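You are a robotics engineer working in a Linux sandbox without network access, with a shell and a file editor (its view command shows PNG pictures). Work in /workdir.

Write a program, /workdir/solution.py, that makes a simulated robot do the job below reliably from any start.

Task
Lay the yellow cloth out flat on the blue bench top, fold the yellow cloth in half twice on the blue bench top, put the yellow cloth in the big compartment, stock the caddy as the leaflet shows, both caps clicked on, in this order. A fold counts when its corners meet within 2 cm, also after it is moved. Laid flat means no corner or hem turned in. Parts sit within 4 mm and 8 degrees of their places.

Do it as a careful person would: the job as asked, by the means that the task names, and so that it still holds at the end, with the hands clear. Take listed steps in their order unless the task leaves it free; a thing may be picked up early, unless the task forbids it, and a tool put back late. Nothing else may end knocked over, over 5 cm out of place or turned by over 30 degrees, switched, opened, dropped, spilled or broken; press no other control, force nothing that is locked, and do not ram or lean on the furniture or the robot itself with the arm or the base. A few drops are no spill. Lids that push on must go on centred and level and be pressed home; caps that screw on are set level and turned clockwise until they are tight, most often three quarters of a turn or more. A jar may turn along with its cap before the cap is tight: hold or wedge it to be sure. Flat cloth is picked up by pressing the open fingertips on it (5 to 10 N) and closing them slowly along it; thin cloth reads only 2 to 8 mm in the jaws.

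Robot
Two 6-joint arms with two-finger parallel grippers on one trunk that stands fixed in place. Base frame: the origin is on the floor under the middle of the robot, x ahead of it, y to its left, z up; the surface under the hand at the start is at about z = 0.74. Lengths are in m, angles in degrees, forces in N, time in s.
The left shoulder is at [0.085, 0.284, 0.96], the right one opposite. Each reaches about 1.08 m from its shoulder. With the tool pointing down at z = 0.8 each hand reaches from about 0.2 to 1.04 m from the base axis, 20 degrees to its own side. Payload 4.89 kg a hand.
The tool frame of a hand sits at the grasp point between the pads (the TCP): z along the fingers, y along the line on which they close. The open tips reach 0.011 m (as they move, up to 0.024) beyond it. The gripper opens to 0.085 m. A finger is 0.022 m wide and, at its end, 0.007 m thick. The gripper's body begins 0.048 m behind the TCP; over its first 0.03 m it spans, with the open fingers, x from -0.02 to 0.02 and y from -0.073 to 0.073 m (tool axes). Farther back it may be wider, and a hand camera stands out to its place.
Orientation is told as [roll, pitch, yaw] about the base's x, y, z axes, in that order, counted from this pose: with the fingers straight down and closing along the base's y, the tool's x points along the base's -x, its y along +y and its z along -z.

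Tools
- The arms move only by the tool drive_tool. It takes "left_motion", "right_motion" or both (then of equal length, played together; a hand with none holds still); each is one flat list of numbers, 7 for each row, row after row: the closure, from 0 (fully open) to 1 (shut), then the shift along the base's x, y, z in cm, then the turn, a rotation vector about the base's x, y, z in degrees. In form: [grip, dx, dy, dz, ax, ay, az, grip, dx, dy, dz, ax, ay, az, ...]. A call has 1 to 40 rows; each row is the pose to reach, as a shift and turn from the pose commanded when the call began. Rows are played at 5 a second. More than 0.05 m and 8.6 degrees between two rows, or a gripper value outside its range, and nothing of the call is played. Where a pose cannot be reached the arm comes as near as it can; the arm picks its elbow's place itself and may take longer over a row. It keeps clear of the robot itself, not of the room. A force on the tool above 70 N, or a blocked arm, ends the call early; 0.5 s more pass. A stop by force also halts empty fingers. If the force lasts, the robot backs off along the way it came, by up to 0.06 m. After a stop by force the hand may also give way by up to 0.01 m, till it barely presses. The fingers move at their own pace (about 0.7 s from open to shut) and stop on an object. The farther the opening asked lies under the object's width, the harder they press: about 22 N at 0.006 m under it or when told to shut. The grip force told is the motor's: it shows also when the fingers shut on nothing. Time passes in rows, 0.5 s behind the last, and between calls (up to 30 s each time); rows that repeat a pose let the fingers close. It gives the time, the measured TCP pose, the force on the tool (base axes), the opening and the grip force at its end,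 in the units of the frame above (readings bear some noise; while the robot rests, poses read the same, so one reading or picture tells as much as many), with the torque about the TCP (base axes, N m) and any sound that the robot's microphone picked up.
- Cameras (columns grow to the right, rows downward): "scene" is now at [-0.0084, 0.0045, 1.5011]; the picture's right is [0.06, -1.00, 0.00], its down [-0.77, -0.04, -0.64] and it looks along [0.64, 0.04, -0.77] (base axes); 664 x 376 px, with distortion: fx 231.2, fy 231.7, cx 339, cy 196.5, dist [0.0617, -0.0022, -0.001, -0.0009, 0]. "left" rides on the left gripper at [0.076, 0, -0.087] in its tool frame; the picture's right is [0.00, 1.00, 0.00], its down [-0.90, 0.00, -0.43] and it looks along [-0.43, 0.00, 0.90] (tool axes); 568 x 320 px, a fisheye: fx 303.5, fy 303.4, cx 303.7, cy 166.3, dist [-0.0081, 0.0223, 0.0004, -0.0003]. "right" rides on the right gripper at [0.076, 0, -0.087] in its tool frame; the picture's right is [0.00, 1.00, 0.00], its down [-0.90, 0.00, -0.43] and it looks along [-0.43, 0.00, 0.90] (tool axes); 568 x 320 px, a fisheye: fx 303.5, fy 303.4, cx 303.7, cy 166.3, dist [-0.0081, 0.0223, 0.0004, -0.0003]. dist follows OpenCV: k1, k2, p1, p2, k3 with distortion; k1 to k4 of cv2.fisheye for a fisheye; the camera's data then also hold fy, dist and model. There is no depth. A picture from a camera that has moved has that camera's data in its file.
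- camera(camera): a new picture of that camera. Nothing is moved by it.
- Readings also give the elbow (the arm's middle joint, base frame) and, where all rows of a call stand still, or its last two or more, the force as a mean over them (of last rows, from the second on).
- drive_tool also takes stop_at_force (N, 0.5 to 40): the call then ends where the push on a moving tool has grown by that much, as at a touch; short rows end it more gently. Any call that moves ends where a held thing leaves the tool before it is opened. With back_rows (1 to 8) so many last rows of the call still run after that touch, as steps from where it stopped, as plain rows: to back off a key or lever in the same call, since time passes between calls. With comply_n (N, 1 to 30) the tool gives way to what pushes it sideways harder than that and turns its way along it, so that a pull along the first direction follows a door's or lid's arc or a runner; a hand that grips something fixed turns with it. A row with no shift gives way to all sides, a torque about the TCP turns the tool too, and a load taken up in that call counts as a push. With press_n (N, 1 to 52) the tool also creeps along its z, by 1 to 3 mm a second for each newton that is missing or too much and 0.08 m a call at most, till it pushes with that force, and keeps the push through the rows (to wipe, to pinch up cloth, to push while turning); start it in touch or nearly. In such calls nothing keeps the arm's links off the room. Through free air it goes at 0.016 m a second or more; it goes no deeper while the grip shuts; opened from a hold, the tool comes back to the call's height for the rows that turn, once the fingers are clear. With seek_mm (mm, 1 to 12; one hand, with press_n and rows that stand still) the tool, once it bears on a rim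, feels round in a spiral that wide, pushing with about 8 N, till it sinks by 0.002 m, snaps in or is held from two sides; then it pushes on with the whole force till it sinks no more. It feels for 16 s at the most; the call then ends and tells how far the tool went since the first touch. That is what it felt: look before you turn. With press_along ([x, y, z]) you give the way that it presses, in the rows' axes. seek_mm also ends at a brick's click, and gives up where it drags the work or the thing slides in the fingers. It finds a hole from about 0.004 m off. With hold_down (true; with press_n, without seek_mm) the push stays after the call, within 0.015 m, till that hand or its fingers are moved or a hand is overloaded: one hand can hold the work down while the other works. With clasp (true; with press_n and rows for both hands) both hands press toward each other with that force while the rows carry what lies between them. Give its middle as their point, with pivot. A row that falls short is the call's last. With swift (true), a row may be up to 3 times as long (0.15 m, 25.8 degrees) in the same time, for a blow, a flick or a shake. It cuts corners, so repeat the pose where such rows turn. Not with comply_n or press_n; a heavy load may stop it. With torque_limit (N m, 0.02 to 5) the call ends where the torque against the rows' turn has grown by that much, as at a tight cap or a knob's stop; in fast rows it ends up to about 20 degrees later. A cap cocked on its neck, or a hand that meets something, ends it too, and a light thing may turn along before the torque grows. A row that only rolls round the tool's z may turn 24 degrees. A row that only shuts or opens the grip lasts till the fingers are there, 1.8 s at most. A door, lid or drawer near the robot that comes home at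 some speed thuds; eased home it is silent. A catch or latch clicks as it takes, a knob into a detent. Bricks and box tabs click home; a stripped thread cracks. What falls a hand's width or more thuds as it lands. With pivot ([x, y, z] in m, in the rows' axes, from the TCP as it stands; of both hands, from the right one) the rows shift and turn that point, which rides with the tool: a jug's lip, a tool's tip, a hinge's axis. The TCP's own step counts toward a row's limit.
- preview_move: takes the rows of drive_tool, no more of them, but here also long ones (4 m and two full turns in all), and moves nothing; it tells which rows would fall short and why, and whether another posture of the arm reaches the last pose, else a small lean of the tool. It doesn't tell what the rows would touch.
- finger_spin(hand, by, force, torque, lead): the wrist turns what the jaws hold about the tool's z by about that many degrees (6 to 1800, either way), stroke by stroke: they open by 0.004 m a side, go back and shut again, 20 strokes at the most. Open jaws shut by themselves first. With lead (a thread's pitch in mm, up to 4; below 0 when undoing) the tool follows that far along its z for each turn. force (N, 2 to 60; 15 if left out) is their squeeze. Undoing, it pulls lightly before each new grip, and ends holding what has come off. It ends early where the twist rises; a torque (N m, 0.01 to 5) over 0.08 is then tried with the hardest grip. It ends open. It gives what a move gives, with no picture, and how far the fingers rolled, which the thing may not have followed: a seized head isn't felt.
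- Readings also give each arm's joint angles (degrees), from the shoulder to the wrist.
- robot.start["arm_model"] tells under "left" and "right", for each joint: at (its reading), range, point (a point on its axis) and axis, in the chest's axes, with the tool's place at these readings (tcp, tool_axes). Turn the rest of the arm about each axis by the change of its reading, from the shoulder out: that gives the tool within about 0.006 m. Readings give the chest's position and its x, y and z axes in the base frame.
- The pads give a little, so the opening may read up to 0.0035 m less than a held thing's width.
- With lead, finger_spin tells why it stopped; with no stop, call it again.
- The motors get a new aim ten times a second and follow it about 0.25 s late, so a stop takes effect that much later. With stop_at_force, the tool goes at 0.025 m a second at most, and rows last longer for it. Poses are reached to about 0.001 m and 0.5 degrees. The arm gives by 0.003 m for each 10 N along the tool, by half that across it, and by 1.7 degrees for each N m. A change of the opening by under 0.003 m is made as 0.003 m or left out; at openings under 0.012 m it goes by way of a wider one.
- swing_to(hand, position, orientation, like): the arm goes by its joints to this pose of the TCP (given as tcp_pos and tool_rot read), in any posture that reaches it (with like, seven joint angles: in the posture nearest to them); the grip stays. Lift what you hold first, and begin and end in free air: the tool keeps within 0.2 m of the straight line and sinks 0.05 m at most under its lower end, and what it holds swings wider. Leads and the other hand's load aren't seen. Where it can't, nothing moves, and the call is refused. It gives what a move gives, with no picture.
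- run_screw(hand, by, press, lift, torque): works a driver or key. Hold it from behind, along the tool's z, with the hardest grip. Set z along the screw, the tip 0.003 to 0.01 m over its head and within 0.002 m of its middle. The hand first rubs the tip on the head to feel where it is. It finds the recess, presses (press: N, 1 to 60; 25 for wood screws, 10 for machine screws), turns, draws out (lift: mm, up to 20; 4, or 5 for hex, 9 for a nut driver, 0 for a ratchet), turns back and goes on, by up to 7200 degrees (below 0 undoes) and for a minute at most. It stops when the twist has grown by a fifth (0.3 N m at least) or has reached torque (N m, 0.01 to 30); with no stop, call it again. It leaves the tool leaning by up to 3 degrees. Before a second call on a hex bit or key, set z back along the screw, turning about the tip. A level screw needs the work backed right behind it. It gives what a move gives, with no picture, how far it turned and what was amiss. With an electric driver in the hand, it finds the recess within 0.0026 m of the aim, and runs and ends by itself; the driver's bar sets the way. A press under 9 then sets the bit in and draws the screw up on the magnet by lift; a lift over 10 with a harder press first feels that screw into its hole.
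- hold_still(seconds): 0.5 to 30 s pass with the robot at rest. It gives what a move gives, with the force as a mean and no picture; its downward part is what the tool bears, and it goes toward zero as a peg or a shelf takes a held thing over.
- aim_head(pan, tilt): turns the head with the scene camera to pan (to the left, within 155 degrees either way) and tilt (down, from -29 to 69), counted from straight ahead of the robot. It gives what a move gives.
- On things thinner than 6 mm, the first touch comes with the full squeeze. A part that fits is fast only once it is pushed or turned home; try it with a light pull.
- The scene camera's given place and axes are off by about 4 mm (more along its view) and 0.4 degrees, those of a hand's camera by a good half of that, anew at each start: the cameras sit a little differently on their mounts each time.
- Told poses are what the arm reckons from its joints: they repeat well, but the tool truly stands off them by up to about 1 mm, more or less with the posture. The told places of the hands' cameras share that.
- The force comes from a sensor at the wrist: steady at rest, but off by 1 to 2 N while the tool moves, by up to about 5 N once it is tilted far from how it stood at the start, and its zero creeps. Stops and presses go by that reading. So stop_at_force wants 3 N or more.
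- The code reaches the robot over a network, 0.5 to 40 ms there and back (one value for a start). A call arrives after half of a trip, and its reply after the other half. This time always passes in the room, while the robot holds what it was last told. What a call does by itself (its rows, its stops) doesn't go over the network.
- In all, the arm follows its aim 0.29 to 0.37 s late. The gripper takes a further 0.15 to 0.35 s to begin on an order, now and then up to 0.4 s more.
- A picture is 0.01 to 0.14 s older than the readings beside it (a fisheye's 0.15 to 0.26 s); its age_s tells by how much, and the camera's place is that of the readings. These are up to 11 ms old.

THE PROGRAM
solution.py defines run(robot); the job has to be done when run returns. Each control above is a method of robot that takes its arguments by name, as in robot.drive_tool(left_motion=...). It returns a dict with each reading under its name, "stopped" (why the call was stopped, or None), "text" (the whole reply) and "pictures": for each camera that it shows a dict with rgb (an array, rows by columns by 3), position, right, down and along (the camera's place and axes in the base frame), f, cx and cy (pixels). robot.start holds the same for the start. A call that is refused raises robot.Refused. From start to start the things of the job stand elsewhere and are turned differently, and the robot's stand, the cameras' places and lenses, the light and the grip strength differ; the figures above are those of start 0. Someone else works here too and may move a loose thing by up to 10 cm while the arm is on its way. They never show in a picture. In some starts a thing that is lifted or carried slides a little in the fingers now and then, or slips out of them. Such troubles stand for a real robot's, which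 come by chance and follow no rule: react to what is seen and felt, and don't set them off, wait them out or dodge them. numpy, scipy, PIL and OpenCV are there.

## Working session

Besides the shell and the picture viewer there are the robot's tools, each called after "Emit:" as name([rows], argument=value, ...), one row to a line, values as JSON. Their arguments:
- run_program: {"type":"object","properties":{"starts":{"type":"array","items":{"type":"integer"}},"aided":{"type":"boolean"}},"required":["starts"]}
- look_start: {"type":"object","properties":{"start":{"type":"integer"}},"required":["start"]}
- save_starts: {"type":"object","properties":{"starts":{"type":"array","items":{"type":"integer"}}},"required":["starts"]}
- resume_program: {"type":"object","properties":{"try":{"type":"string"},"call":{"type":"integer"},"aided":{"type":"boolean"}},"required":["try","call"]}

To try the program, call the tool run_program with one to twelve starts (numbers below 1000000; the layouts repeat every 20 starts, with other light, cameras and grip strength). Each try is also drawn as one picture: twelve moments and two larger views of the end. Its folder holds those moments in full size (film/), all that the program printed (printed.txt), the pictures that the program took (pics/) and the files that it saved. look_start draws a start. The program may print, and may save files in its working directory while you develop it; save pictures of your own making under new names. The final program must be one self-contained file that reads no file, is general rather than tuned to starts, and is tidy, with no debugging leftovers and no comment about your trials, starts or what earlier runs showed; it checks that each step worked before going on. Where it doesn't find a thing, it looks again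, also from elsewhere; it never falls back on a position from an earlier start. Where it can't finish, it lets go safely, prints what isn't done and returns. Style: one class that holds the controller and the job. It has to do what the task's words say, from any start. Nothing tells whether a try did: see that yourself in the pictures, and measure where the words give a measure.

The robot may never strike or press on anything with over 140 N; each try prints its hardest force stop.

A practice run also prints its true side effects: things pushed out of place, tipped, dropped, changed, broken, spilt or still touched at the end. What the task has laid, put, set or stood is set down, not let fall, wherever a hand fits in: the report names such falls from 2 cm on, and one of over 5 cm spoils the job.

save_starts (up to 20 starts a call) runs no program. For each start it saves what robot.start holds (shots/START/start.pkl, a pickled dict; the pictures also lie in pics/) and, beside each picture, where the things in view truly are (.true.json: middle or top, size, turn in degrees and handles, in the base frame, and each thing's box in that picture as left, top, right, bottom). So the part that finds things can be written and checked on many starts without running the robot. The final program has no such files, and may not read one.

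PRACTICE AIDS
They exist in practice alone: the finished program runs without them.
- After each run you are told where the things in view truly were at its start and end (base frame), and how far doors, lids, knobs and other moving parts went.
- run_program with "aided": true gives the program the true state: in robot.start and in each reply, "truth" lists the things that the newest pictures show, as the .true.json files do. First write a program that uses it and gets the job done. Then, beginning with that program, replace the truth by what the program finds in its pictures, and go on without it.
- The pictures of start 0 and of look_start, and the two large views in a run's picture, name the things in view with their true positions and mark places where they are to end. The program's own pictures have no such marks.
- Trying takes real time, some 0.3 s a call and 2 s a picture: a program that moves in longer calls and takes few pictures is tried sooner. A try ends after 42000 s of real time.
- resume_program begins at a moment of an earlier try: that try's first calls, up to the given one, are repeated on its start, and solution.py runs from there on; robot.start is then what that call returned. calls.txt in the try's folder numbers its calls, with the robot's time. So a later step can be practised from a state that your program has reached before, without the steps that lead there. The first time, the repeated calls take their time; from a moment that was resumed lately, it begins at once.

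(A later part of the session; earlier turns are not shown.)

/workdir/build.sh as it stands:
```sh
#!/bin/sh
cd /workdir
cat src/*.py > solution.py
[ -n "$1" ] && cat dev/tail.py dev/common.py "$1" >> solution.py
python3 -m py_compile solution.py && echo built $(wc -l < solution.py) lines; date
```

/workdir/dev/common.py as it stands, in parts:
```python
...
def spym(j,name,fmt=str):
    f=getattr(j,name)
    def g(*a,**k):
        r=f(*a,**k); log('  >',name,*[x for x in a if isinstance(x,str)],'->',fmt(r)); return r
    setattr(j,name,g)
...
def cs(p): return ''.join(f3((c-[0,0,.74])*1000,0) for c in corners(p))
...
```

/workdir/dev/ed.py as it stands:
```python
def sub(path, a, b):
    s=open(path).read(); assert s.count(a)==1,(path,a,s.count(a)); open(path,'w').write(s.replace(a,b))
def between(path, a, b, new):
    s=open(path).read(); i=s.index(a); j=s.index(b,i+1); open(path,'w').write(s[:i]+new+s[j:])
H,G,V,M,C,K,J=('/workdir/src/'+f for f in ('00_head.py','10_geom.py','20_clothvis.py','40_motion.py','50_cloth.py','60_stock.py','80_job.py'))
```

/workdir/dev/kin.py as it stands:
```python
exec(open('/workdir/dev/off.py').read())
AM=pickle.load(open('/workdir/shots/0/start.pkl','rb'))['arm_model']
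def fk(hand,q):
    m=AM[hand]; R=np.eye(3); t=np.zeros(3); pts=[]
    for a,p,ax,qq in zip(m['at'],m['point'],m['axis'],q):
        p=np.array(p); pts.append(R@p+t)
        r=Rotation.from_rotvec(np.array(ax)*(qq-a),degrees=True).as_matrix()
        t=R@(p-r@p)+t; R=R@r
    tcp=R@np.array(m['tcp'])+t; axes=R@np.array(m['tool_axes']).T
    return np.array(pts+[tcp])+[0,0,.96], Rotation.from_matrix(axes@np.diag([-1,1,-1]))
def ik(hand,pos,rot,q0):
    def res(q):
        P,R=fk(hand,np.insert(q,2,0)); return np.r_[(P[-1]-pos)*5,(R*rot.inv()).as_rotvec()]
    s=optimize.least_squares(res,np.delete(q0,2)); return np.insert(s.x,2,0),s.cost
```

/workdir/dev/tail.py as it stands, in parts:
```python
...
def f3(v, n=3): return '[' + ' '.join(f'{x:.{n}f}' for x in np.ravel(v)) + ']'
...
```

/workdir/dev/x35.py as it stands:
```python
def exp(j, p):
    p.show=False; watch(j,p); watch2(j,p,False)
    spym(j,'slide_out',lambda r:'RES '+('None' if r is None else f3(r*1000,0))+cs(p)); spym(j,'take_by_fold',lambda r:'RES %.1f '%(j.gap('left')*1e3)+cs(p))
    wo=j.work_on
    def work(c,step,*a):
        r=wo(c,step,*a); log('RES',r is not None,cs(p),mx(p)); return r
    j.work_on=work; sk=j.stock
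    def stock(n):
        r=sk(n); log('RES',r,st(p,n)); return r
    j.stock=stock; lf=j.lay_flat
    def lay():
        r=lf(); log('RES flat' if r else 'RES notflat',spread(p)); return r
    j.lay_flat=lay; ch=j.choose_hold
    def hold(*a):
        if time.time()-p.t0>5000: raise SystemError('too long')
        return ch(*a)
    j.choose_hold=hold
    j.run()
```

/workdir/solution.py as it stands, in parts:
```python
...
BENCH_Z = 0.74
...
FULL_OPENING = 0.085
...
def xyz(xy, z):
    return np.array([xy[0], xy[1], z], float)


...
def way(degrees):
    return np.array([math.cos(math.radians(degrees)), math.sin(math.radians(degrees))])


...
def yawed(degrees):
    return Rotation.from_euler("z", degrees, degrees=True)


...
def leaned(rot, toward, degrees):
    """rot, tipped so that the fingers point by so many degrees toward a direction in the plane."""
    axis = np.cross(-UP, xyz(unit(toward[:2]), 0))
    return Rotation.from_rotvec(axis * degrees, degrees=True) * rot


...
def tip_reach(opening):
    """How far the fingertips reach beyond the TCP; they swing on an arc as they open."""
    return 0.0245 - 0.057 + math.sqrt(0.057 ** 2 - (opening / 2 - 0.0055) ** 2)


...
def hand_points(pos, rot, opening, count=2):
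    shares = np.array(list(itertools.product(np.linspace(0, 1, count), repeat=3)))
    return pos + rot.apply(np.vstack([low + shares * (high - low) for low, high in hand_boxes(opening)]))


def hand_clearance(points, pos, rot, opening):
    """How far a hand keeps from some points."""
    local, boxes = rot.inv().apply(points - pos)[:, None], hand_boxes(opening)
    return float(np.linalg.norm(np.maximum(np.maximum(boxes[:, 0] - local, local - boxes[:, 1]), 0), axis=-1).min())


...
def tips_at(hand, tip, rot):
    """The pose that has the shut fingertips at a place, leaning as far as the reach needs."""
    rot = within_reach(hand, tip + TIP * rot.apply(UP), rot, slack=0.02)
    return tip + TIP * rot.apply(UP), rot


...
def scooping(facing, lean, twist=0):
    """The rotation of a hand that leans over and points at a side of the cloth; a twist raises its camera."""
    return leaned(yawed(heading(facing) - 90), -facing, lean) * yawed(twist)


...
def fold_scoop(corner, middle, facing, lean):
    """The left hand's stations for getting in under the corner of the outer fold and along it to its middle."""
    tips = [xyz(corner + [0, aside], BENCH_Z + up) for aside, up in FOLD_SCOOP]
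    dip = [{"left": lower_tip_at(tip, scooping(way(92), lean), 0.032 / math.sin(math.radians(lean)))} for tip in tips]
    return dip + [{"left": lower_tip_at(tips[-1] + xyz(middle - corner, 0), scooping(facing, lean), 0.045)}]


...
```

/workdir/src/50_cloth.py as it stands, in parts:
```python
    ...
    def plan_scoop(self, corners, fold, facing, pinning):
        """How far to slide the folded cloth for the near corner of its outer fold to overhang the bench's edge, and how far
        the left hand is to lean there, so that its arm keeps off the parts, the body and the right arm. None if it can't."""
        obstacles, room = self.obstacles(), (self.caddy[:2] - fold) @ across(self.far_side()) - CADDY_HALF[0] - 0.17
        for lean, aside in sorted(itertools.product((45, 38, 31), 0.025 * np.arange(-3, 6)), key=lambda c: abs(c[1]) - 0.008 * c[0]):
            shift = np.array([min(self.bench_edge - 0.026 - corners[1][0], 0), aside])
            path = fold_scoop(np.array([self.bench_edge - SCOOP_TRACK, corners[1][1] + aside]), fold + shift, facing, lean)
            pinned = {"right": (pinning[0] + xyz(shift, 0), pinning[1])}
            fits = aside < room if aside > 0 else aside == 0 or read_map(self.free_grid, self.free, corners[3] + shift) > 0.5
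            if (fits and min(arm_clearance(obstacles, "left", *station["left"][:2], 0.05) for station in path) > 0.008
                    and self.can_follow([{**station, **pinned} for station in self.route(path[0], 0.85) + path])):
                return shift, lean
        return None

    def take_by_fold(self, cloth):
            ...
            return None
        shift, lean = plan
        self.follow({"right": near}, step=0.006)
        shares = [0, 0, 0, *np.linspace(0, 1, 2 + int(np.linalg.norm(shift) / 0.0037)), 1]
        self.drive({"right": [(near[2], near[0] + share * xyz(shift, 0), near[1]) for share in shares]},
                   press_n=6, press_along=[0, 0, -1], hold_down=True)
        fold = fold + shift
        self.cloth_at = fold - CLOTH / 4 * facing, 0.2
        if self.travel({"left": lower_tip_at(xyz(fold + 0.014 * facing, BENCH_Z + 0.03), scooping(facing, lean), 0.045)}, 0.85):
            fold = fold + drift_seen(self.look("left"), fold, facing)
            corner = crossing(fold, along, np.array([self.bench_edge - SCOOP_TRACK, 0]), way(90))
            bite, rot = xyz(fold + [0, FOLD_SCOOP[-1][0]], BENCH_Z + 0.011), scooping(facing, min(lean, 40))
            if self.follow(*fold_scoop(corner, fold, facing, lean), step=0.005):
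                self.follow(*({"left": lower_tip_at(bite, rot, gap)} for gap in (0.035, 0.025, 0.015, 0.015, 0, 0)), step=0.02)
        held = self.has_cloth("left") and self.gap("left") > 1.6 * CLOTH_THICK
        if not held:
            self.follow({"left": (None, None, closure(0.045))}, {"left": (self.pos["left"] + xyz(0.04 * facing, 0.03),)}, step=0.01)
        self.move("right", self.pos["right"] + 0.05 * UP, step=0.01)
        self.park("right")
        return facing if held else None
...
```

```bash
cd /workdir && python3 - <<'E'
exec(open('/workdir/dev/ed.py').read())
sub(C,'itertools.product((45, 38, 31), 0.025 * np.arange(-3, 6))','itertools.product((38, 31), 0.025 * np.arange(-3, 6))')
sub(C,'for station in path) > 0.008','for station in path) > 0.015')
sub(C,'scooping(facing, min(lean, 40))','scooping(facing, lean)')
s=open('dev/x35.py').read()
s=s.replace("""spym(j,'slide_out',lambda r:'RES '+('None' if r is None else f3(r*1000,0))+cs(p))""","""spym(j,'plan_scoop',lambda r:'RES '+('None' if r is None else f3(r[0]*1000,0)+' lean %d '%r[1])+cs(p))""")
open('dev/x35.py','w').write(s)
E
sed -n '/def plan_scoop/,/def stow/p' src/50_cloth.py; ./build.sh dev/x35.py && python3 -m pyflakes solution.py 2>/dev/null | head; cat > dev/e26.py <<'E'
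exec(open('/workdir/dev/kin.py').read())
facing=way(100); along=way(10); fold=np.array([.33,-.24])
pin=tips_at('right',xyz(fold-.09*facing+.02*along,BENCH_Z+.004),leaned(yawed(100),facing,22))
for lean in (38,31):
    P=fold_scoop(np.array([.264,-.252]),fold,facing,lean)
    for x in P:
        pos,rot,g=x['left']; o=FULL_OPENING*(1-g); print(lean,'%.3f'%hand_clearance(hand_points(*pin,.04,6),pos,rot,o),'upper tip',f3(pos+rot.apply([0,-o/2,-tip_reach(o)])-[0,0,.74]))
E
python3 dev/e26.py
```

```text
    def plan_scoop(self, corners, fold, facing, pinning):
        """How far to slide the folded cloth for the near corner of its outer fold to overhang the bench's edge, and how far
        the left hand is to lean there, so that its arm keeps off the parts, the body and the right arm. None if it can't."""
        obstacles, room = self.obstacles(), (self.caddy[:2] - fold) @ across(self.far_side()) - CADDY_HALF[0] - 0.17
        for lean, aside in sorted(itertools.product((38, 31), 0.025 * np.arange(-3, 6)), key=lambda c: abs(c[1]) - 0.008 * c[0]):
            shift = np.array([min(self.bench_edge - 0.026 - corners[1][0], 0), aside])
            path = fold_scoop(np.array([self.bench_edge - SCOOP_TRACK, corners[1][1] + aside]), fold + shift, facing, lean)
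            pinned = {"right": (pinning[0] + xyz(shift, 0), pinning[1])}
            fits = aside < room if aside > 0 else aside == 0 or read_map(self.free_grid, self.free, corners[3] + shift) > 0.5
            if (fits and min(arm_clearance(obstacles, "left", *station["left"][:2], 0.05) for station in path) > 0.015
                    and self.can_follow([{**station, **pinned} for station in self.route(path[0], 0.85) + path])):
                return shift, lean
        return None

    def take_by_fold(self, cloth):
        """Take all layers of the folded cloth by their faces, at the middle of its outer fold; gives the way it faces, or None.

        The right hand presses on the cloth, slides it to the bench's edge and holds it down, while the left one scoops it."""
        corners = corners_from(cloth, way(90))
        along = unit(corners[0] - corners[1])
        facing = across(along)
        fold = reach_of(cloth, corners.mean(0), facing)
        hover, near, pinning = ((*tips_at("right", xyz(fold - 0.09 * facing + 0.02 * along, BENCH_Z + up),
                                          leaned(yawed(heading(facing)), facing, 22)), closure(0.04)) for up in (0.04, 0.009, 0.004))
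        plan = self.travel({"left": PARKED["left"], "right": hover}, 0.9) and self.plan_scoop(corners, fold, facing, pinning)
        if not plan:
            return None
        shift, lean = plan
        self.follow({"right": near}, step=0.006)
        shares = [0, 0, 0, *np.linspace(0, 1, 2 + int(np.linalg.norm(shift) / 0.0037)), 1]
        self.drive({"right": [(near[2], near[0] + share * xyz(shift, 0), near[1]) for share in shares]},
                   press_n=6, press_along=[0, 0, -1], hold_down=True)
        fold = fold + shift
        self.cloth_at = fold - CLOTH / 4 * facing, 0.2
        if self.travel({"left": lower_tip_at(xyz(fold + 0.014 * facing, BENCH_Z + 0.03), scooping(facing, lean), 0.045)}, 0.85):
            fold = fold + drift_seen(self.look("left"), fold, facing)
            corner = crossing(fold, along, np.array([self.bench_edge - SCOOP_TRACK, 0]), way(90))
            bite, rot = xyz(fold + [0, FOLD_SCOOP[-1][0]], BENCH_Z + 0.011), scooping(facing, lean)
            if self.follow(*fold_scoop(corner, fold, facing, lean), step=0.005):
                self.follow(*({"left": lower_tip_at(bite, rot, gap)} for gap in (0.035, 0.025, 0.015, 0.015, 0, 0)), step=0.02)
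        held = self.has_cloth("left") and self.gap("left") > 1.6 * CLOTH_THICK
        if not held:
            self.follow({"left": (None, None, closure(0.045))}, {"left": (self.pos["left"] + xyz(0.04 * facing, 0.03),)}, step=0.01)
        self.move("right", self.pos["right"] + 0.05 * UP, step=0.01)
        self.park("right")
        return facing if held else None

    def stow(self, cloth):
built 2006 lines
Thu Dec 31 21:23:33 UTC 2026
38 0.050 upper tip [0.265 -0.281 0.062]
38 0.056 upper tip [0.265 -0.281 0.012]
38 0.034 upper tip [0.265 -0.306 0.012]
38 0.025 upper tip [0.265 -0.306 0.039]
38 0.027 upper tip [0.336 -0.288 0.035]
31 0.033 upper tip [0.266 -0.293 0.062]
31 0.040 upper tip [0.266 -0.293 0.012]
31 0.017 upper tip [0.266 -0.318 0.012]
31 0.012 upper tip [0.266 -0.318 0.039]
31 0.023 upper tip [0.337 -0.291 0.030]
```

Emit:
run_program(starts=[160,161,163,165,166,167,168,169,170,171,178,179], aided=true)

```text
start 160: the program ran to its end; ended at 706 s after 328 calls; force stops 0; side effects: none; picture: runs/064_start160/film.png
truly, at the start (base frame, m): yellow cloth middle [0.639, -0.17, 0.762], its own corners [[0.54, -0.207, 0.741], [0.647, -0.199, 0.741], [0.723, -0.066, 0.741], [0.604, -0.197, 0.79]], 19% lying open; blue bench top top [0.78, 0.32, 0.74], turned -90.0 degrees; big compartment top [0.646, 0.291, 0.748], turned -91.0 degrees; cleaning caddy middle [0.645, 0.232, 0.756], turned -91.0 degrees; spray bottle middle [0.468, 0.353, 0.794], turned -90.0 degrees; dust puffer middle [0.468, 0.292, 0.8], turned -90.0 degrees; gel pot middle [0.468, 0.104, 0.766], turned -90.0 degrees; key brush middle [0.41, 0.153, 0.781], turned -115.0 degrees; swab tube middle [0.481, 0.238, 0.783], turned 47.0 degrees; spray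 cap middle [0.447, 0.406, 0.756], turned -69.0 degrees; swab tube cap middle [0.468, 0.157, 0.752], turned -90.0 degrees; caddy leaflet middle [0.9, 0.328, 0.873], turned -95.0 degrees; stock tray middle [0.468, 0.25, 0.746], turned -90.0 degrees
truly, at the end (base frame, m): yellow cloth middle [0.651, 0.304, 0.752], its own corners [[0.581, 0.231, 0.759], [0.585, 0.29, 0.766], [0.577, 0.235, 0.749], [0.578, 0.237, 0.751]], 27% lying open; blue bench top top [0.78, 0.32, 0.74], turned -90.0 degrees; big compartment top [0.646, 0.291, 0.748], turned -91.0 degrees; cleaning caddy middle [0.645, 0.232, 0.756], turned -91.0 degrees; spray bottle middle [0.705, 0.158, 0.798], turned -149.0 degrees; dust puffer middle [0.703, 0.102, 0.804], turned -100.0 degrees; gel pot middle [0.581, 0.133, 0.77], turned -94.0 degrees; key brush middle [0.643, 0.16, 0.789], turned -155.0 degrees; swab tube middle [0.644, 0.104, 0.787], turned 46.0 degrees; spray cap middle [0.705, 0.158, 0.84], turned -73.0 degrees; swab tube cap middle [0.644, 0.104, 0.826], turned 0.0 degrees
The job is done.

start 161: the program ran to its end; ended at 790 s after 373 calls; force stops 0; side effects: none; picture: runs/064_start161/film.png
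truly, at the start (base frame, m): yellow cloth middle [0.573, -0.243, 0.757], its own corners [[0.462, -0.228, 0.746], [0.578, -0.243, 0.741], [0.663, -0.16, 0.741], [0.511, -0.279, 0.757]], 21% lying open; blue bench top top [0.68, 0.17, 0.74], turned -90.0 degrees; big compartment top [0.558, 0.165, 0.748], turned -93.0 degrees; cleaning caddy middle [0.555, 0.106, 0.756], turned -93.0 degrees; spray bottle middle [0.383, 0.207, 0.794], turned -90.0 degrees; dust puffer middle [0.383, 0.146, 0.8], turned -90.0 degrees; gel pot middle [0.384, -0.042, 0.766], turned -90.0 degrees; key brush middle [0.397, 0.297, 0.781], turned -106.0 degrees; swab tube middle [0.31, 0.146, 0.779], turned -87.0 degrees; spray cap middle [0.31, 0.221, 0.752], turned -40.0 degrees; swab tube cap middle [0.396, 0.033, 0.752], turned 115.0 degrees; caddy leaflet middle [0.837, 0.198, 0.873], turned -73.0 degrees
truly, at the end (base frame, m): yellow cloth middle [0.564, 0.173, 0.752], its own corners [[0.472, 0.151, 0.761], [0.477, 0.149, 0.75], [0.472, 0.134, 0.754], [0.469, 0.14, 0.759]], 26% lying open; blue bench top top [0.68, 0.17, 0.74], turned -90.0 degrees; big compartment top [0.558, 0.165, 0.748], turned -93.0 degrees; cleaning caddy middle [0.555, 0.106, 0.756], turned -93.0 degrees; spray bottle middle [0.383, 0.207, 0.794], turned -90.0 degrees; dust puffer middle [0.383, 0.146, 0.8], turned -90.0 degrees; gel pot middle [0.384, -0.042, 0.766], turned -90.0 degrees; key brush middle [0.397, 0.297, 0.781], turned -106.0 degrees; swab tube middle [0.31, 0.146, 0.779], turned -87.0 degrees; spray cap middle [0.31, 0.221, 0.752], turned -40.0 degrees; swab tube cap middle [0.396, 0.033, 0.752], turned 115.0 degrees; caddy leaflet middle [0.837, 0.198, 0.873], turned -73.0 degrees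; stock tray middle [0.384, 0.103, 0.746], turned -90.0 degrees; orange staff t-shirt middle [0.677, 0.797, 0.788], its own corners (two of the hem, then the upper outer ends) [[0.686, 0.703, 0.748], [0.658, 0.807, 0.746], [0.807, 0.717, 0.756], [0.618, 0.728, 0.745]], the middle of its top edge [0.71, 0.908, 0.748], 12% lying open; wash basket middle [0.7, 0.805, 0.775], turned -90.0 degrees
 long')
                              ^^^^^^^^^^^^^^^^^^^^^^^^^^^^^
SystemError: too long

start 163: the program ran to its end; ended at 624 s after 299 calls; force stops 0; side effects: none; picture: runs/064_start163/film.png
truly, at the start (base frame, m): yellow cloth middle [0.514, -0.145, 0.759], its own corners [[0.399, -0.161, 0.741], [0.497, -0.142, 0.741], [0.591, -0.063, 0.741], [0.504, -0.207, 0.764]], 20% lying open; blue bench top top [0.68, 0.27, 0.74], turned -90.0 degrees; big compartment top [0.546, 0.278, 0.748], turned -92.0 degrees; cleaning caddy middle [0.544, 0.219, 0.756], turned -92.0 degrees; spray bottle middle [0.341, 0.397, 0.79], turned -166.0 degrees; dust puffer middle [0.35, 0.241, 0.8], turned -92.0 degrees; gel pot middle [0.344, 0.053, 0.766], turned -92.0 degrees; key brush middle [0.348, 0.189, 0.785], turned -92.0 degrees; swab tube middle [0.347, 0.147, 0.783], turned -92.0 degrees; spray cap middle [0.354, 0.349, 0.756], turned -92.0 degrees; swab tube cap middle [0.346, 0.106, 0.752], turned -92.0 degrees; caddy leaflet middle [0.777, 0.234, 0.873], turned -86.0 degrees
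truly, at the end (base frame, m): yellow cloth middle [0.512, -0.202, 0.742], its own corners [[0.375, -0.05, 0.745], [0.379, -0.324, 0.75], [0.658, -0.353, 0.744], [0.644, -0.102, 0.741]], 97% lying open; blue bench top top [0.68, 0.27, 0.74], turned -90.0 degrees; big compartment top [0.546, 0.278, 0.748], turned -92.0 degrees; cleaning caddy middle [0.544, 0.219, 0.756], turned -92.0 degrees; spray bottle middle [0.341, 0.397, 0.79], turned -166.0 degrees; dust puffer middle [0.35, 0.241, 0.8], turned -92.0 degrees; gel pot middle [0.344, 0.053, 0.766], turned -92.0 degrees; key brush middle [0.348, 0.189, 0.785], turned -92.0 degrees; swab tube middle [0.347, 0.147, 0.783], turned -92.0 degrees; spray cap middle [0.354, 0.349, 0.756], turned -92.0 degrees; swab tube cap middle [0.346, 0.106, 0.752], turned -92.0 degrees; stock tray middle [0.349, 0.199, 0.746], turned -92.0 degrees; caddy leaflet middle [0.777, 0.234, 0.873], turned -86.0 degrees
 long')
                              ^^^^^^^^^^^^^^^^^^^^^^^^^^^^^
SystemError: too long

start 165: the program ran to its end; ended at 860 s after 393 calls; force stops 0; side effects: none; picture: runs/064_start165/film.png
truly, at the start (base frame, m): yellow cloth middle [0.621, -0.146, 0.76], its own corners [[0.523, -0.205, 0.741], [0.627, -0.16, 0.741], [0.678, -0.029, 0.741], [0.611, -0.205, 0.743]], 24% lying open; blue bench top top [0.83, 0.32, 0.74], turned -90.0 degrees; big compartment top [0.712, 0.312, 0.748], turned -94.0 degrees; cleaning caddy middle [0.708, 0.254, 0.756], turned -94.0 degrees; spray bottle middle [0.532, 0.358, 0.794], turned -90.0 degrees; dust puffer middle [0.532, 0.297, 0.8], turned -90.0 degrees; gel pot middle [0.534, 0.109, 0.766], turned -90.0 degrees; key brush middle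 [0.498, 0.45, 0.781], turned -171.0 degrees; swab tube middle [0.541, 0.164, 0.783], turned 41.0 degrees; spray cap middle [0.531, 0.405, 0.756], turned -90.0 degrees; swab tube cap middle [0.458, 0.2, 0.748], turned 14.0 degrees; stock tray middle [0.533, 0.255, 0.746], turned -90.0 degrees; caddy leaflet middle [0.969, 0.332, 0.873], turned -90.0 degrees
truly, at the end (base frame, m): yellow cloth middle [0.712, 0.315, 0.753], its own corners [[0.635, 0.249, 0.75], [0.637, 0.248, 0.754], [0.637, 0.25, 0.757], [0.637, 0.264, 0.76]], 26% lying open; blue bench top top [0.83, 0.32, 0.74], turned -90.0 degrees; big compartment top [0.712, 0.312, 0.748], turned -94.0 degrees; cleaning caddy middle [0.708, 0.254, 0.756], turned -94.0 degrees; spray bottle middle [0.763, 0.178, 0.798], turned -39.0 degrees; dust puffer middle [0.76, 0.122, 0.804], turned 29.0 degrees; gel pot middle [0.639, 0.157, 0.77], turned -90.0 degrees; key brush middle [0.703, 0.182, 0.789], turned -130.0 degrees; swab tube middle [0.699, 0.125, 0.787], turned -19.0 degrees; spray cap middle [0.763, 0.178, 0.84], turned -17.0 degrees; swab tube cap middle [0.699, 0.125, 0.826], turned 15.0 degrees
The job is done.

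start 166: the program ran to its end; ended at 724 s after 332 calls; force stops 0; side effects: none; picture: runs/064_start166/film.png
truly, at the start (base frame, m): yellow cloth middle [0.535, -0.118, 0.761], its own corners [[0.434, -0.134, 0.741], [0.541, -0.131, 0.741], [0.609, -0.034, 0.765], [0.488, -0.17, 0.741]], 21% lying open; blue bench top top [0.73, 0.27, 0.74], turned -90.0 degrees; big compartment top [0.622, 0.241, 0.748], turned -99.0 degrees; cleaning caddy middle [0.613, 0.183, 0.756], turned -99.0 degrees; spray bottle middle [0.439, 0.3, 0.794], turned -107.0 degrees; dust puffer middle [0.418, 0.242, 0.8], turned -90.0 degrees; gel pot middle [0.418, 0.054, 0.766], turned -90.0 degrees; key brush middle [0.36, 0.118, 0.781], turned 38.0 degrees; swab tube middle [0.418, 0.148, 0.783], turned -90.0 degrees; spray cap middle [0.418, 0.35, 0.756], turned -90.0 degrees; swab tube cap middle [0.418, 0.107, 0.752], turned -90.0 degrees; caddy leaflet middle [0.886, 0.183, 0.873], turned -82.0 degrees; stock tray middle [0.418, 0.2, 0.746], turned -90.0 degrees
truly, at the end (base frame, m): yellow cloth middle [0.625, 0.243, 0.752], its own corners [[0.549, 0.182, 0.749], [0.546, 0.181, 0.751], [0.546, 0.179, 0.756], [0.547, 0.193, 0.755]], 26% lying open; blue bench top top [0.73, 0.27, 0.74], turned -90.0 degrees; big compartment top [0.622, 0.241, 0.748], turned -99.0 degrees; cleaning caddy middle [0.613, 0.183, 0.756], turned -99.0 degrees; spray bottle middle [0.662, 0.103, 0.798], turned -56.0 degrees; dust puffer middle [0.651, 0.048, 0.804], turned 50.0 degrees; gel pot middle [0.536, 0.093, 0.77], turned -90.0 degrees; key brush middle [0.602, 0.112, 0.789], turned -12.0 degrees; swab tube middle [0.594, 0.055, 0.787], turned -90.0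 degrees; spray cap middle [0.662, 0.103, 0.84], turned 0.0 degrees; swab tube cap middle [0.594, 0.055, 0.826], turned -180.0 degrees
The job is done.

start 167: the program ran to its end; ended at 631 s after 283 calls; force stops 0; side effects: none; picture: runs/064_start167/film.png
truly, at the start (base frame, m): yellow cloth middle [0.619, -0.31, 0.76], its own corners [[0.517, -0.328, 0.741], [0.61, -0.303, 0.741], [0.72, -0.212, 0.741], [0.568, -0.352, 0.767]], 19% lying open; blue bench top top [0.78, 0.17, 0.74], turned -90.0 degrees; big compartment top [0.639, 0.164, 0.748], turned -86.0 degrees; cleaning caddy middle [0.644, 0.105, 0.756], turned -86.0 degrees; spray bottle middle [0.404, 0.121, 0.79], turned -128.0 degrees; dust puffer middle [0.468, 0.142, 0.8], turned -90.0 degrees; gel pot middle [0.468, -0.046, 0.766], turned -90.0 degrees; key brush middle [0.474, 0.072, 0.785], turned 29.0 degrees; swab tube middle [0.455, 0.195, 0.783], turned -55.0 degrees; spray cap middle [0.425, 0.293, 0.752], turned 72.0 degrees; swab tube cap middle [0.468, 0.007, 0.752], turned -90.0 degrees; stock tray middle [0.468, 0.1, 0.746], turned -90.0 degrees; caddy leaflet middle [0.906, 0.078, 0.873], turned -85.0 degrees
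truly, at the end (base frame, m): yellow cloth middle [0.62, -0.307, 0.757], its own corners [[0.57, -0.344, 0.766], [0.54, -0.286, 0.741], [0.664, -0.289, 0.741], [0.531, -0.32, 0.741]], 24% lying open; blue bench top top [0.78, 0.17, 0.74], turned -90.0 degrees; big compartment top [0.639, 0.164, 0.748], turned -86.0 degrees; cleaning caddy middle [0.644, 0.105, 0.756], turned -86.0 degrees; spray bottle middle [0.404, 0.121, 0.79], turned -128.0 degrees; dust puffer middle [0.468, 0.142, 0.8], turned -90.0 degrees; gel pot middle [0.471, -0.048, 0.766], turned -90.0 degrees; key brush middle [0.475, 0.072, 0.785], turned 30.0 degrees; swab tube middle [0.455, 0.195, 0.783], turned -55.0 degrees; spray cap middle [0.425, 0.293, 0.752], turned 72.0 degrees; swab tube cap middle [0.469, 0.007, 0.752], turned -90.0 degrees; stock tray middle [0.469, 0.1, 0.746], turned -90.0 degrees
 long')
                              ^^^^^^^^^^^^^^^^^^^^^^^^^^^^^
SystemError: too long

start 168: the program ran to its end; ended at 677 s after 317 calls; force stops 0; side effects: none; picture: runs/064_start168/film.png
truly, at the start (base frame, m): yellow cloth middle [0.631, -0.196, 0.758], its own corners [[0.513, -0.215, 0.741], [0.633, -0.214, 0.741], [0.679, -0.105, 0.747], [0.627, -0.276, 0.741]], 25% lying open; blue bench top top [0.78, 0.17, 0.74], turned -90.0 degrees; big compartment top [0.658, 0.175, 0.748], turned -92.0 degrees; cleaning caddy middle [0.656, 0.116, 0.756], turned -92.0 degrees; spray bottle middle [0.406, 0.23, 0.79], turned -16.0 degrees; dust puffer middle [0.468, 0.142, 0.8], turned -90.0 degrees; gel pot middle [0.468, -0.046, 0.766], turned -90.0 degrees; key brush middle [0.468, 0.09, 0.785], turned -90.0 degrees; swab tube middle [0.457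, 0.038, 0.783], turned 77.0 degrees; spray cap middle [0.474, 0.292, 0.752], turned 72.0 degrees; swab tube cap middle [0.41, 0.026, 0.748], turned -4.0 degrees; stock tray middle [0.468, 0.1, 0.746], turned -90.0 degrees; caddy leaflet middle [0.943, 0.142, 0.873], turned -94.0 degrees
truly, at the end (base frame, m): yellow cloth middle [0.66, 0.187, 0.753], its own corners [[0.591, 0.121, 0.749], [0.588, 0.117, 0.756], [0.59, 0.113, 0.756], [0.591, 0.123, 0.751]], 27% lying open; blue bench top top [0.78, 0.17, 0.74], turned -90.0 degrees; big compartment top [0.658, 0.175, 0.748], turned -92.0 degrees; cleaning caddy middle [0.656, 0.116, 0.756], turned -92.0 degrees; spray bottle middle [0.715, 0.041, 0.798], turned -75.0 degrees; dust puffer middle [0.712, -0.015, 0.804], turned 111.0 degrees; gel pot middle [0.592, 0.018, 0.77], turned -90.0 degrees; key brush middle [0.654, 0.043, 0.789], turned -140.0 degrees; swab tube middle [0.653, -0.011, 0.787], turned 27.0 degrees; spray cap middle [0.715, 0.041, 0.84], turned 162.0 degrees; swab tube cap middle [0.653, -0.011, 0.826], turned 26.0 degrees
The job is done.

start 169: the program ran to its end; ended at 552 s after 240 calls; force stops 0; side effects: none; picture: runs/064_start169/film.png
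truly, at the start (base frame, m): yellow cloth middle [0.649, -0.271, 0.76], its own corners [[0.552, -0.319, 0.741], [0.653, -0.288, 0.741], [0.723, -0.155, 0.742], [0.653, -0.343, 0.741]], 26% lying open; blue bench top top [0.78, 0.17, 0.74], turned -90.0 degrees; big compartment top [0.657, 0.171, 0.748], turned -86.0 degrees; cleaning caddy middle [0.661, 0.112, 0.756], turned -86.0 degrees; spray bottle middle [0.468, 0.203, 0.794], turned -90.0 degrees; dust puffer middle [0.468, 0.142, 0.8], turned -90.0 degrees; gel pot middle [0.484, 0.011, 0.766], turned 110.0 degrees; key brush middle [0.484, -0.053, 0.785], turned -100.0 degrees; swab tube middle [0.402, 0.056, 0.779], turned -36.0 degrees; spray cap middle [0.468, 0.25, 0.756], turned -90.0 degrees; swab tube cap middle [0.41, 0.173, 0.748], turned 110.0 degrees; stock tray middle [0.468, 0.1, 0.746], turned -90.0 degrees
truly, at the end (base frame, m): yellow cloth middle [0.553, -0.276, 0.751], its own corners [[0.398, -0.327, 0.746], [0.614, -0.313, 0.741], [0.689, -0.344, 0.744], [0.464, -0.303, 0.765]], 38% lying open; blue bench top top [0.78, 0.17, 0.74], turned -90.0 degrees; big compartment top [0.657, 0.171, 0.748], turned -86.0 degrees; cleaning caddy middle [0.661, 0.112, 0.756], turned -86.0 degrees; spray bottle middle [0.468, 0.203, 0.794], turned -90.0 degrees; dust puffer middle [0.468, 0.142, 0.8], turned -90.0 degrees; gel pot middle [0.484, 0.011, 0.766], turned 110.0 degrees; key brush middle [0.484, -0.053, 0.785], turned -100.0 degrees; swab tube middle [0.402, 0.056, 0.779], turned -36.0 degrees; spray cap middle [0.468, 0.25, 0.756], turned -90.0 degrees; swab tube cap middle [0.41, 0.173, 0.748], turned 110.0 degrees
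 long')
                              ^^^^^^^^^^^^^^^^^^^^^^^^^^^^^
SystemError: too long

start 170: the program ran to its end; ended at 638 s after 293 calls; force stops 0; side effects: none; picture: runs/064_start170/film.png
truly, at the start (base frame, m): yellow cloth middle [0.558, -0.147, 0.759], its own corners [[0.452, -0.205, 0.741], [0.56, -0.164, 0.741], [0.634, -0.028, 0.741], [0.569, -0.214, 0.741]], 26% lying open; blue bench top top [0.68, 0.27, 0.74], turned -90.0 degrees; big compartment top [0.545, 0.257, 0.748], turned -85.0 degrees; cleaning caddy middle [0.55, 0.198, 0.756], turned -85.0 degrees; spray bottle middle [0.368, 0.303, 0.794], turned -90.0 degrees; dust puffer middle [0.368, 0.242, 0.8], turned -90.0 degrees; gel pot middle [0.368, 0.054, 0.766], turned -90.0 degrees; key brush middle [0.368, 0.19, 0.785], turned -90.0 degrees; swab tube middle [0.368, 0.148, 0.783], turned -90.0 degrees; spray cap middle [0.412, 0.392, 0.752], turned 89.0 degrees; swab tube cap middle [0.301, 0.124, 0.748], turned -27.0 degrees; caddy leaflet middle [0.807, 0.306, 0.873], turned -97.0 degrees; stock tray middle [0.368, 0.2, 0.746], turned -90.0 degrees
truly, at the end (base frame, m): yellow cloth middle [0.55, 0.271, 0.752], its own corners [[0.49, 0.192, 0.751], [0.488, 0.192, 0.761], [0.486, 0.199, 0.763], [0.491, 0.197, 0.749]], 26% lying open; blue bench top top [0.68, 0.27, 0.74], turned -90.0 degrees; big compartment top [0.545, 0.257, 0.748], turned -85.0 degrees; cleaning caddy middle [0.55, 0.198, 0.756], turned -85.0 degrees; spray bottle middle [0.616, 0.132, 0.798], turned -140.0 degrees; dust puffer middle [0.621, 0.076, 0.804], turned 110.0 degrees; gel pot middle [0.496, 0.093, 0.77], turned -90.0 degrees; key brush middle [0.556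, 0.127, 0.789], turned -130.0 degrees; swab tube middle [0.562, 0.07, 0.787], turned -19.0 degrees; spray cap middle [0.616, 0.132, 0.84], turned 0.0 degrees; swab tube cap middle [0.562, 0.07, 0.826], turned -26.0 degrees
The job is done.

start 171: the program ran to its end; ended at 645 s after 272 calls; force stops 0; side effects: none; picture: runs/064_start171/film.png
truly, at the start (base frame, m): yellow cloth middle [0.639, -0.174, 0.759], its own corners [[0.544, -0.226, 0.741], [0.643, -0.189, 0.741], [0.718, -0.05, 0.741], [0.657, -0.254, 0.741]], 28% lying open; blue bench top top [0.73, 0.22, 0.74], turned -90.0 degrees; big compartment top [0.604, 0.211, 0.748], turned -94.0 degrees; cleaning caddy middle [0.599, 0.152, 0.756], turned -94.0 degrees; spray bottle middle [0.395, 0.265, 0.794], turned -80.0 degrees; dust puffer middle [0.418, 0.192, 0.8], turned -90.0 degrees; gel pot middle [0.419, 0.017, 0.766], turned -169.0 degrees; key brush middle [0.413, 0.13, 0.785], turned -49.0 degrees; swab tube middle [0.361, 0.049, 0.779], turned -46.0 degrees; spray cap middle [0.361, 0.199, 0.752], turned 162.0 degrees; swab tube cap middle [0.361, -0.003, 0.748], turned -14.0 degrees; stock tray middle [0.418, 0.15, 0.746], turned -90.0 degrees; caddy leaflet middle [0.85, 0.16, 0.873], turned -84.0 degrees
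truly, at the end (base frame, m): yellow cloth middle [0.605, 0.212, 0.753], its own corners [[0.509, 0.208, 0.759], [0.533, 0.204, 0.757], [0.513, 0.213, 0.77], [0.514, 0.216, 0.752]], 25% lying open; blue bench top top [0.73, 0.22, 0.74], turned -90.0 degrees; big compartment top [0.604, 0.211, 0.748], turned -94.0 degrees; cleaning caddy middle [0.599, 0.152, 0.756], turned -94.0 degrees; spray bottle middle [0.395, 0.265, 0.794], turned -80.0 degrees; dust puffer middle [0.418, 0.192, 0.8], turned -90.0 degrees; gel pot middle [0.419, 0.017, 0.766], turned -169.0 degrees; key brush middle [0.413, 0.13, 0.785], turned -49.0 degrees; swab tube middle [0.361, 0.049, 0.779], turned -46.0 degrees; spray cap middle [0.361, 0.199, 0.752], turned 162.0 degrees; swab tube cap middle [0.361, -0.003, 0.748], turned -14.0 degrees; caddy leaflet middle [0.85, 0.16, 0.873], turned -84.0 degrees; stock tray middle [0.418, 0.15, 0.746], turned -90.0 degrees
 long')
                              ^^^^^^^^^^^^^^^^^^^^^^^^^^^^^
SystemError: too long

start 178: the program ran to its end; ended at 603 s after 287 calls; force stops 0; side effects: none; picture: runs/064_start178/film.png
truly, at the start (base frame, m): yellow cloth middle [0.663, -0.188, 0.762], its own corners [[0.561, -0.231, 0.741], [0.667, -0.206, 0.741], [0.741, -0.075, 0.752], [0.677, -0.262, 0.741]], 20% lying open; blue bench top top [0.78, 0.27, 0.74], turned -90.0 degrees; big compartment top [0.651, 0.275, 0.748], turned -90.0 degrees; cleaning caddy middle [0.65, 0.216, 0.756], turned -90.0 degrees; spray bottle middle [0.404, 0.316, 0.79], turned 135.0 degrees; dust puffer middle [0.467, 0.243, 0.8], turned -89.0 degrees; gel pot middle [0.471, 0.055, 0.766], turned -89.0 degrees; key brush middle [0.414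, 0.119, 0.781], turned 113.0 degrees; swab tube middle [0.469, 0.149, 0.783], turned -89.0 degrees; spray cap middle [0.455, 0.313, 0.756], turned -72.0 degrees; swab tube cap middle [0.408, 0.191, 0.748], turned -141.0 degrees; stock tray middle [0.468, 0.201, 0.746], turned -89.0 degrees; caddy leaflet middle [0.922, 0.301, 0.873], turned -77.0 degrees
truly, at the end (base frame, m): yellow cloth middle [0.651, 0.277, 0.753], its own corners [[0.591, 0.201, 0.751], [0.581, 0.205, 0.749], [0.571, 0.209, 0.752], [0.57, 0.227, 0.753]], 27% lying open; blue bench top top [0.78, 0.27, 0.74], turned -90.0 degrees; big compartment top [0.651, 0.275, 0.748], turned -90.0 degrees; cleaning caddy middle [0.65, 0.216, 0.756], turned -90.0 degrees; spray bottle middle [0.711, 0.143, 0.798], turned 75.0 degrees; dust puffer middle [0.711, 0.086, 0.804], turned -9.0 degrees; gel pot middle [0.587, 0.117, 0.77], turned -88.0 degrees; key brush middle [0.65, 0.143, 0.789], turned 153.0 degrees; swab tube middle [0.65, 0.088, 0.787], turned -88.0 degrees; spray cap middle [0.711, 0.143, 0.84], turned -81.0 degrees; swab tube cap middle [0.65, 0.088, 0.826], turned 179.0 degrees
The job is done.

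start 179: the program ran to its end; ended at 567 s after 255 calls; force stops 0; side effects: none; picture: runs/064_start179/film.png
truly, at the start (base frame, m): yellow cloth middle [0.546, -0.144, 0.758], its own corners [[0.431, -0.165, 0.741], [0.531, -0.14, 0.741], [0.624, -0.04, 0.742], [0.539, -0.221, 0.742]], 26% lying open; blue bench top top [0.73, 0.32, 0.74], turned -90.0 degrees; big compartment top [0.613, 0.303, 0.748], turned -93.0 degrees; cleaning caddy middle [0.61, 0.244, 0.756], turned -93.0 degrees; spray bottle middle [0.412, 0.392, 0.794], turned -44.0 degrees; dust puffer middle [0.418, 0.292, 0.8], turned -90.0 degrees; gel pot middle [0.418, 0.104, 0.766], turned -90.0 degrees; key brush middle [0.358, 0.341, 0.781], turned 54.0 degrees; swab tube middle [0.36, 0.126, 0.779], turned -172.0 degrees; spray cap middle [0.362, 0.437, 0.752], turned 104.0 degrees; swab tube cap middle [0.358, 0.289, 0.748], turned 99.0 degrees; caddy leaflet middle [0.885, 0.255, 0.873], turned -80.0 degrees; stock tray middle [0.418, 0.25, 0.746], turned -90.0 degrees
truly, at the end (base frame, m): yellow cloth middle [0.626, 0.316, 0.752], its own corners [[0.552, 0.25, 0.754], [0.551, 0.249, 0.756], [0.553, 0.251, 0.761], [0.556, 0.254, 0.75]], 26% lying open; blue bench top top [0.73, 0.32, 0.74], turned -90.0 degrees; big compartment top [0.613, 0.303, 0.748], turned -93.0 degrees; cleaning caddy middle [0.61, 0.244, 0.756], turned -93.0 degrees; spray bottle middle [0.667, 0.17, 0.798], turned -105.0 degrees; dust puffer middle [0.664, 0.114, 0.804], turned -20.0 degrees; gel pot middle [0.543, 0.147, 0.77], turned -90.0 degrees; key brush middle [0.607, 0.173, 0.789], turned 94.0 degrees; swab tube middle [0.605, 0.116, 0.787], turned -171.0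 degrees; spray cap middle [0.667, 0.17, 0.84], turned 134.0 degrees; swab tube cap middle [0.605, 0.116, 0.826], turned 119.0 degrees
The job is done.
```

```bash
cd /workdir; cat dev/sm2.py | head -40; python3 dev/sm2.py 064 2>&1 | cut -c1-220
```

```text
# sm2.py RUN [starts] : passes of the cloth stage, compactly
import sys,glob,re
run=sys.argv[1]
for d in sorted(glob.glob(f'/workdir/runs/{run}_*'),key=lambda d:int(d.split('start')[1])):
    s=d.split('start')[1]
    if len(sys.argv)>2 and s not in sys.argv[2:]: continue
    L=open(d+'/log.txt').read().split('\n'); o=[]; flat=False; lays=0; n=0
    for l in L:
        if m:=re.match(r'#(\d+) ',l): n=m[1]
        if l.startswith('RES flat') or l.startswith('RES notflat'): o.append(f'\n  [{lays} surveys #{n}] {l[4:].split()[0]} {l.split()[-1]}'); flat=l.startswith('RES flat'); lays=0
        elif m:=re.match(r'  > survey_cloth -> (.*)\| (.*) z.* open',l):
            if flat: o.append(f'\n    S#{n} '+m[1][5:].replace('wavy ','w').replace('blunt ','b')+'| '+m[2])
            else: lays+=1
        elif not flat: continue
        elif l.startswith('  > pinch'): o.append(l[4:].replace(' ->','').replace('True ','').replace(' 85.','/').replace(' 84.','/'))
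        elif l.startswith('RES hem'): o.append('over'+l.split('over')[1])
        elif l.startswith('RES scoop'): o.append('scoop '+l.split()[4])
        elif l.startswith('RES held'): o.append(' '.join(l.split()[1:4]))
        elif re.match(r'RES (True|False) \[',l): o.append(l.split()[1]); flat=l.split()[1]=='True'
    print('==',s,'; '.join(o).replace('; \n','\n'),f'(+{lays} surveys)' if lays else '')
== 160 
  [7 surveys #156] flat 1.00; pinch 2.7 2.4; held 2.4 2.4
    S#173 [299 149 296 147] w2.4 b4.7 | [4 298 294 297 292 5]; True; over [26 29]; scoop 2.4; pinch 2.7 2.4; held 2.7 2.4
    S#193 [156 150 151 150] w1.7 b6.8 | [7 13 14 10 8 4]; True; held 4.0 85.3
    S#213 [154 157 152 158] w1.6 b3.7 | [60 11 10 58 56 3]; True 
== 161 
  [15 surveys #303] flat 0.98; pinch 2.3 2.6; held 2.3 2.3
    S#322 [299 153 298 139] w5.3 b10.1 | [292 298 8 9 287 292]; True; over [19 22]; scoop 2.3; pinch 2.3 2.3; held 2.3 2.3
    S#342 [150 149 152 152] w1.5 b3.6 | [10 6 2 8 9 6]; True; held 3.6 85.1
    S#369 [162 160 146 153] w5.9 b7.7 | [12 18 12 16 15 8]; False (+1 surveys)
== 163  (+14 surveys)
== 165 
  [10 surveys #208] flat 0.99; pinch 2.4 2.4; held 2.4 2.4
    S#225 [302 151 295 138] w5.2 b9.0 | [16 296 295 287 285 3]; True; over [23 25]; scoop 2.4; pinch 2.4 2.4; held 2.4 2.4
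    S#245 [151 147 149 150] w1.1 b2.3 | [5 11 18 6 13 7]; True; held 2.8 85.2
    S#265 [152 157 149 160] w1.2 b3.7 | [5 7 18 4 17 14]; True 
== 166 
  [6 surveys #136] flat 0.99; pinch 2.4 2.4; held 2.4 2.4
    S#153 [303 148 295 149] w2.8 b9.6 | [5 295 296 293 293 2]; True; over [26 26]; scoop 2.9; pinch 2.4 2.9; held 2.9 2.9
    S#173 [150 147 148 151] w1.0 b2.5 | [5 10 12 10 11 5]; True; held 2.9 85.1
    S#193 [154 155 151 160] w2.1 b4.5 | [4 8 13 5 13 14]; True 
== 167 
  [6 surveys #135] flat 1.00; pinch 2.4 2.7; held 2.4 2.7
    S#152 [304 149 297 150] w2.4 b4.8 | [298 300 8 3 292 294]; True; over [27 27]; scoop 2.7; pinch 2.4 2.4; held 2.4 2.4
    S#172 [151 147 153 153] w1.9 b3.2 | [11 9 5 4 6 6]; True; held 4.1 84.8
    S#192 [159 159 147 160] w2.4 b5.0 | [9 7 4 6 9 5]
    S#197 [160 160 148 161] w2.2 b5.2 | [9 7 4 6 9 5]; False (+5 surveys)
== 168 
  [5 surveys #114] flat 0.98; pinch 2.3 2.1; held 2.3 2.1
    S#131 [300 148 298 151] w2.4 b12.2 | [298 298 13 1 292 293]; True; over [27 28]; scoop 2.3; pinch 2.3 2.3; held 2.3 2.3
    S#151 [154 147 151 153] w2.7 b3.4 | [10 13 7 4 14 17]; True; held 4.4 85.3
    S#171 [150 158 154 161] w2.3 b3.7 | [9 11 3 4 8 11]; True 
== 169 
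  [6 surveys #131] flat 1.00; pinch 2.3 2.7; held 2.3 2.7
    S#148 [298 149 294 147] w3.0 b9.7 | [296 297 13 9 289 290]; True; over [23 27]; scoop 2.7; pinch 1.9 2.7; held 1.9 2.7
    S#168 [160 150 155 155] w13.2 b24.0 | [20 18 7 3 21 20]; False (+5 surveys)
== 170 
  [5 surveys #118] flat 0.98; pinch 3.0 2.2; held 3.0 2.2
    S#135 [300 148 300 149] w2.1 b10.3 | [294 296 4 13 291 293]; True; over [24 29]; scoop 2.2; pinch 2.2 2.2; held 2.2 2.2
    S#155 [151 149 149 152] w2.1 b3.1 | [13 16 4 4 13 16]; True; held 3.3 85.1
    S#175 [161 157 157 149] w2.6 b6.6 | [10 14 5 8 13 15]; True 
== 171 
  [9 surveys #196] flat 0.99; pinch 2.3 2.3; held 2.3 2.3
    S#213 [298 149 297 149] w7.4 b17.7 | [283 297 10 20 277 290]; True; over [9 20]; scoop 3.2; pinch 2.3 3.2; held 2.8 3.2
    S#233 [152 148 151 150] w1.9 b4.9 | [26 11 10 23 29 20]; True; held 3.9 85.1
    S#253 [154 153 151 160] w2.6 b10.0 | [24 13 12 25 23 18]
    S#258 [155 152 151 160] w2.4 b9.8 | [24 13 12 25 23 18]
    S#263 [154 153 151 160] w2.8 b9.7 | [24 13 12 25 23 18]
    S#268 [154 153 151 160] w2.6 b9.9 | [24 13 12 25 23 18]; False (+1 surveys)
== 178 
  [4 surveys #93] flat 1.00; pinch 2.3 3.2; held 2.3 3.2
    S#115 [302 133 292 150] w4.2 b11.0 | [13 297 295 292 289 5]; True; over [19 22]; scoop 2.3; pinch 2.9 2.3; held 2.9 2.3
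    S#135 [155 153 143 147] w4.8 b10.9 | [13 25 31 13 20 9]; True; held 2.9 84.8
    S#155 [165 151 151 166] w3.0 b9.3 | [11 22 33 11 25 18]; True 
== 179 
  [3 surveys #82] flat 0.99; pinch 3.0 2.2; held 3.0 2.2
    S#99 [296 149 297 148] w7.8 b15.7 | [294 297 7 8 290 293]; True; over [21 23]; scoop 2.2; pinch 2.2 2.2; held 2.2 2.2
    S#119 [152 148 151 151] w3.0 b4.3 | [4 10 6 6 9 13]; True; held 3.7 85.1
    S#139 [155 159 151 161] w1.4 b4.9 | [2 7 7 6 9 12]; True 
```

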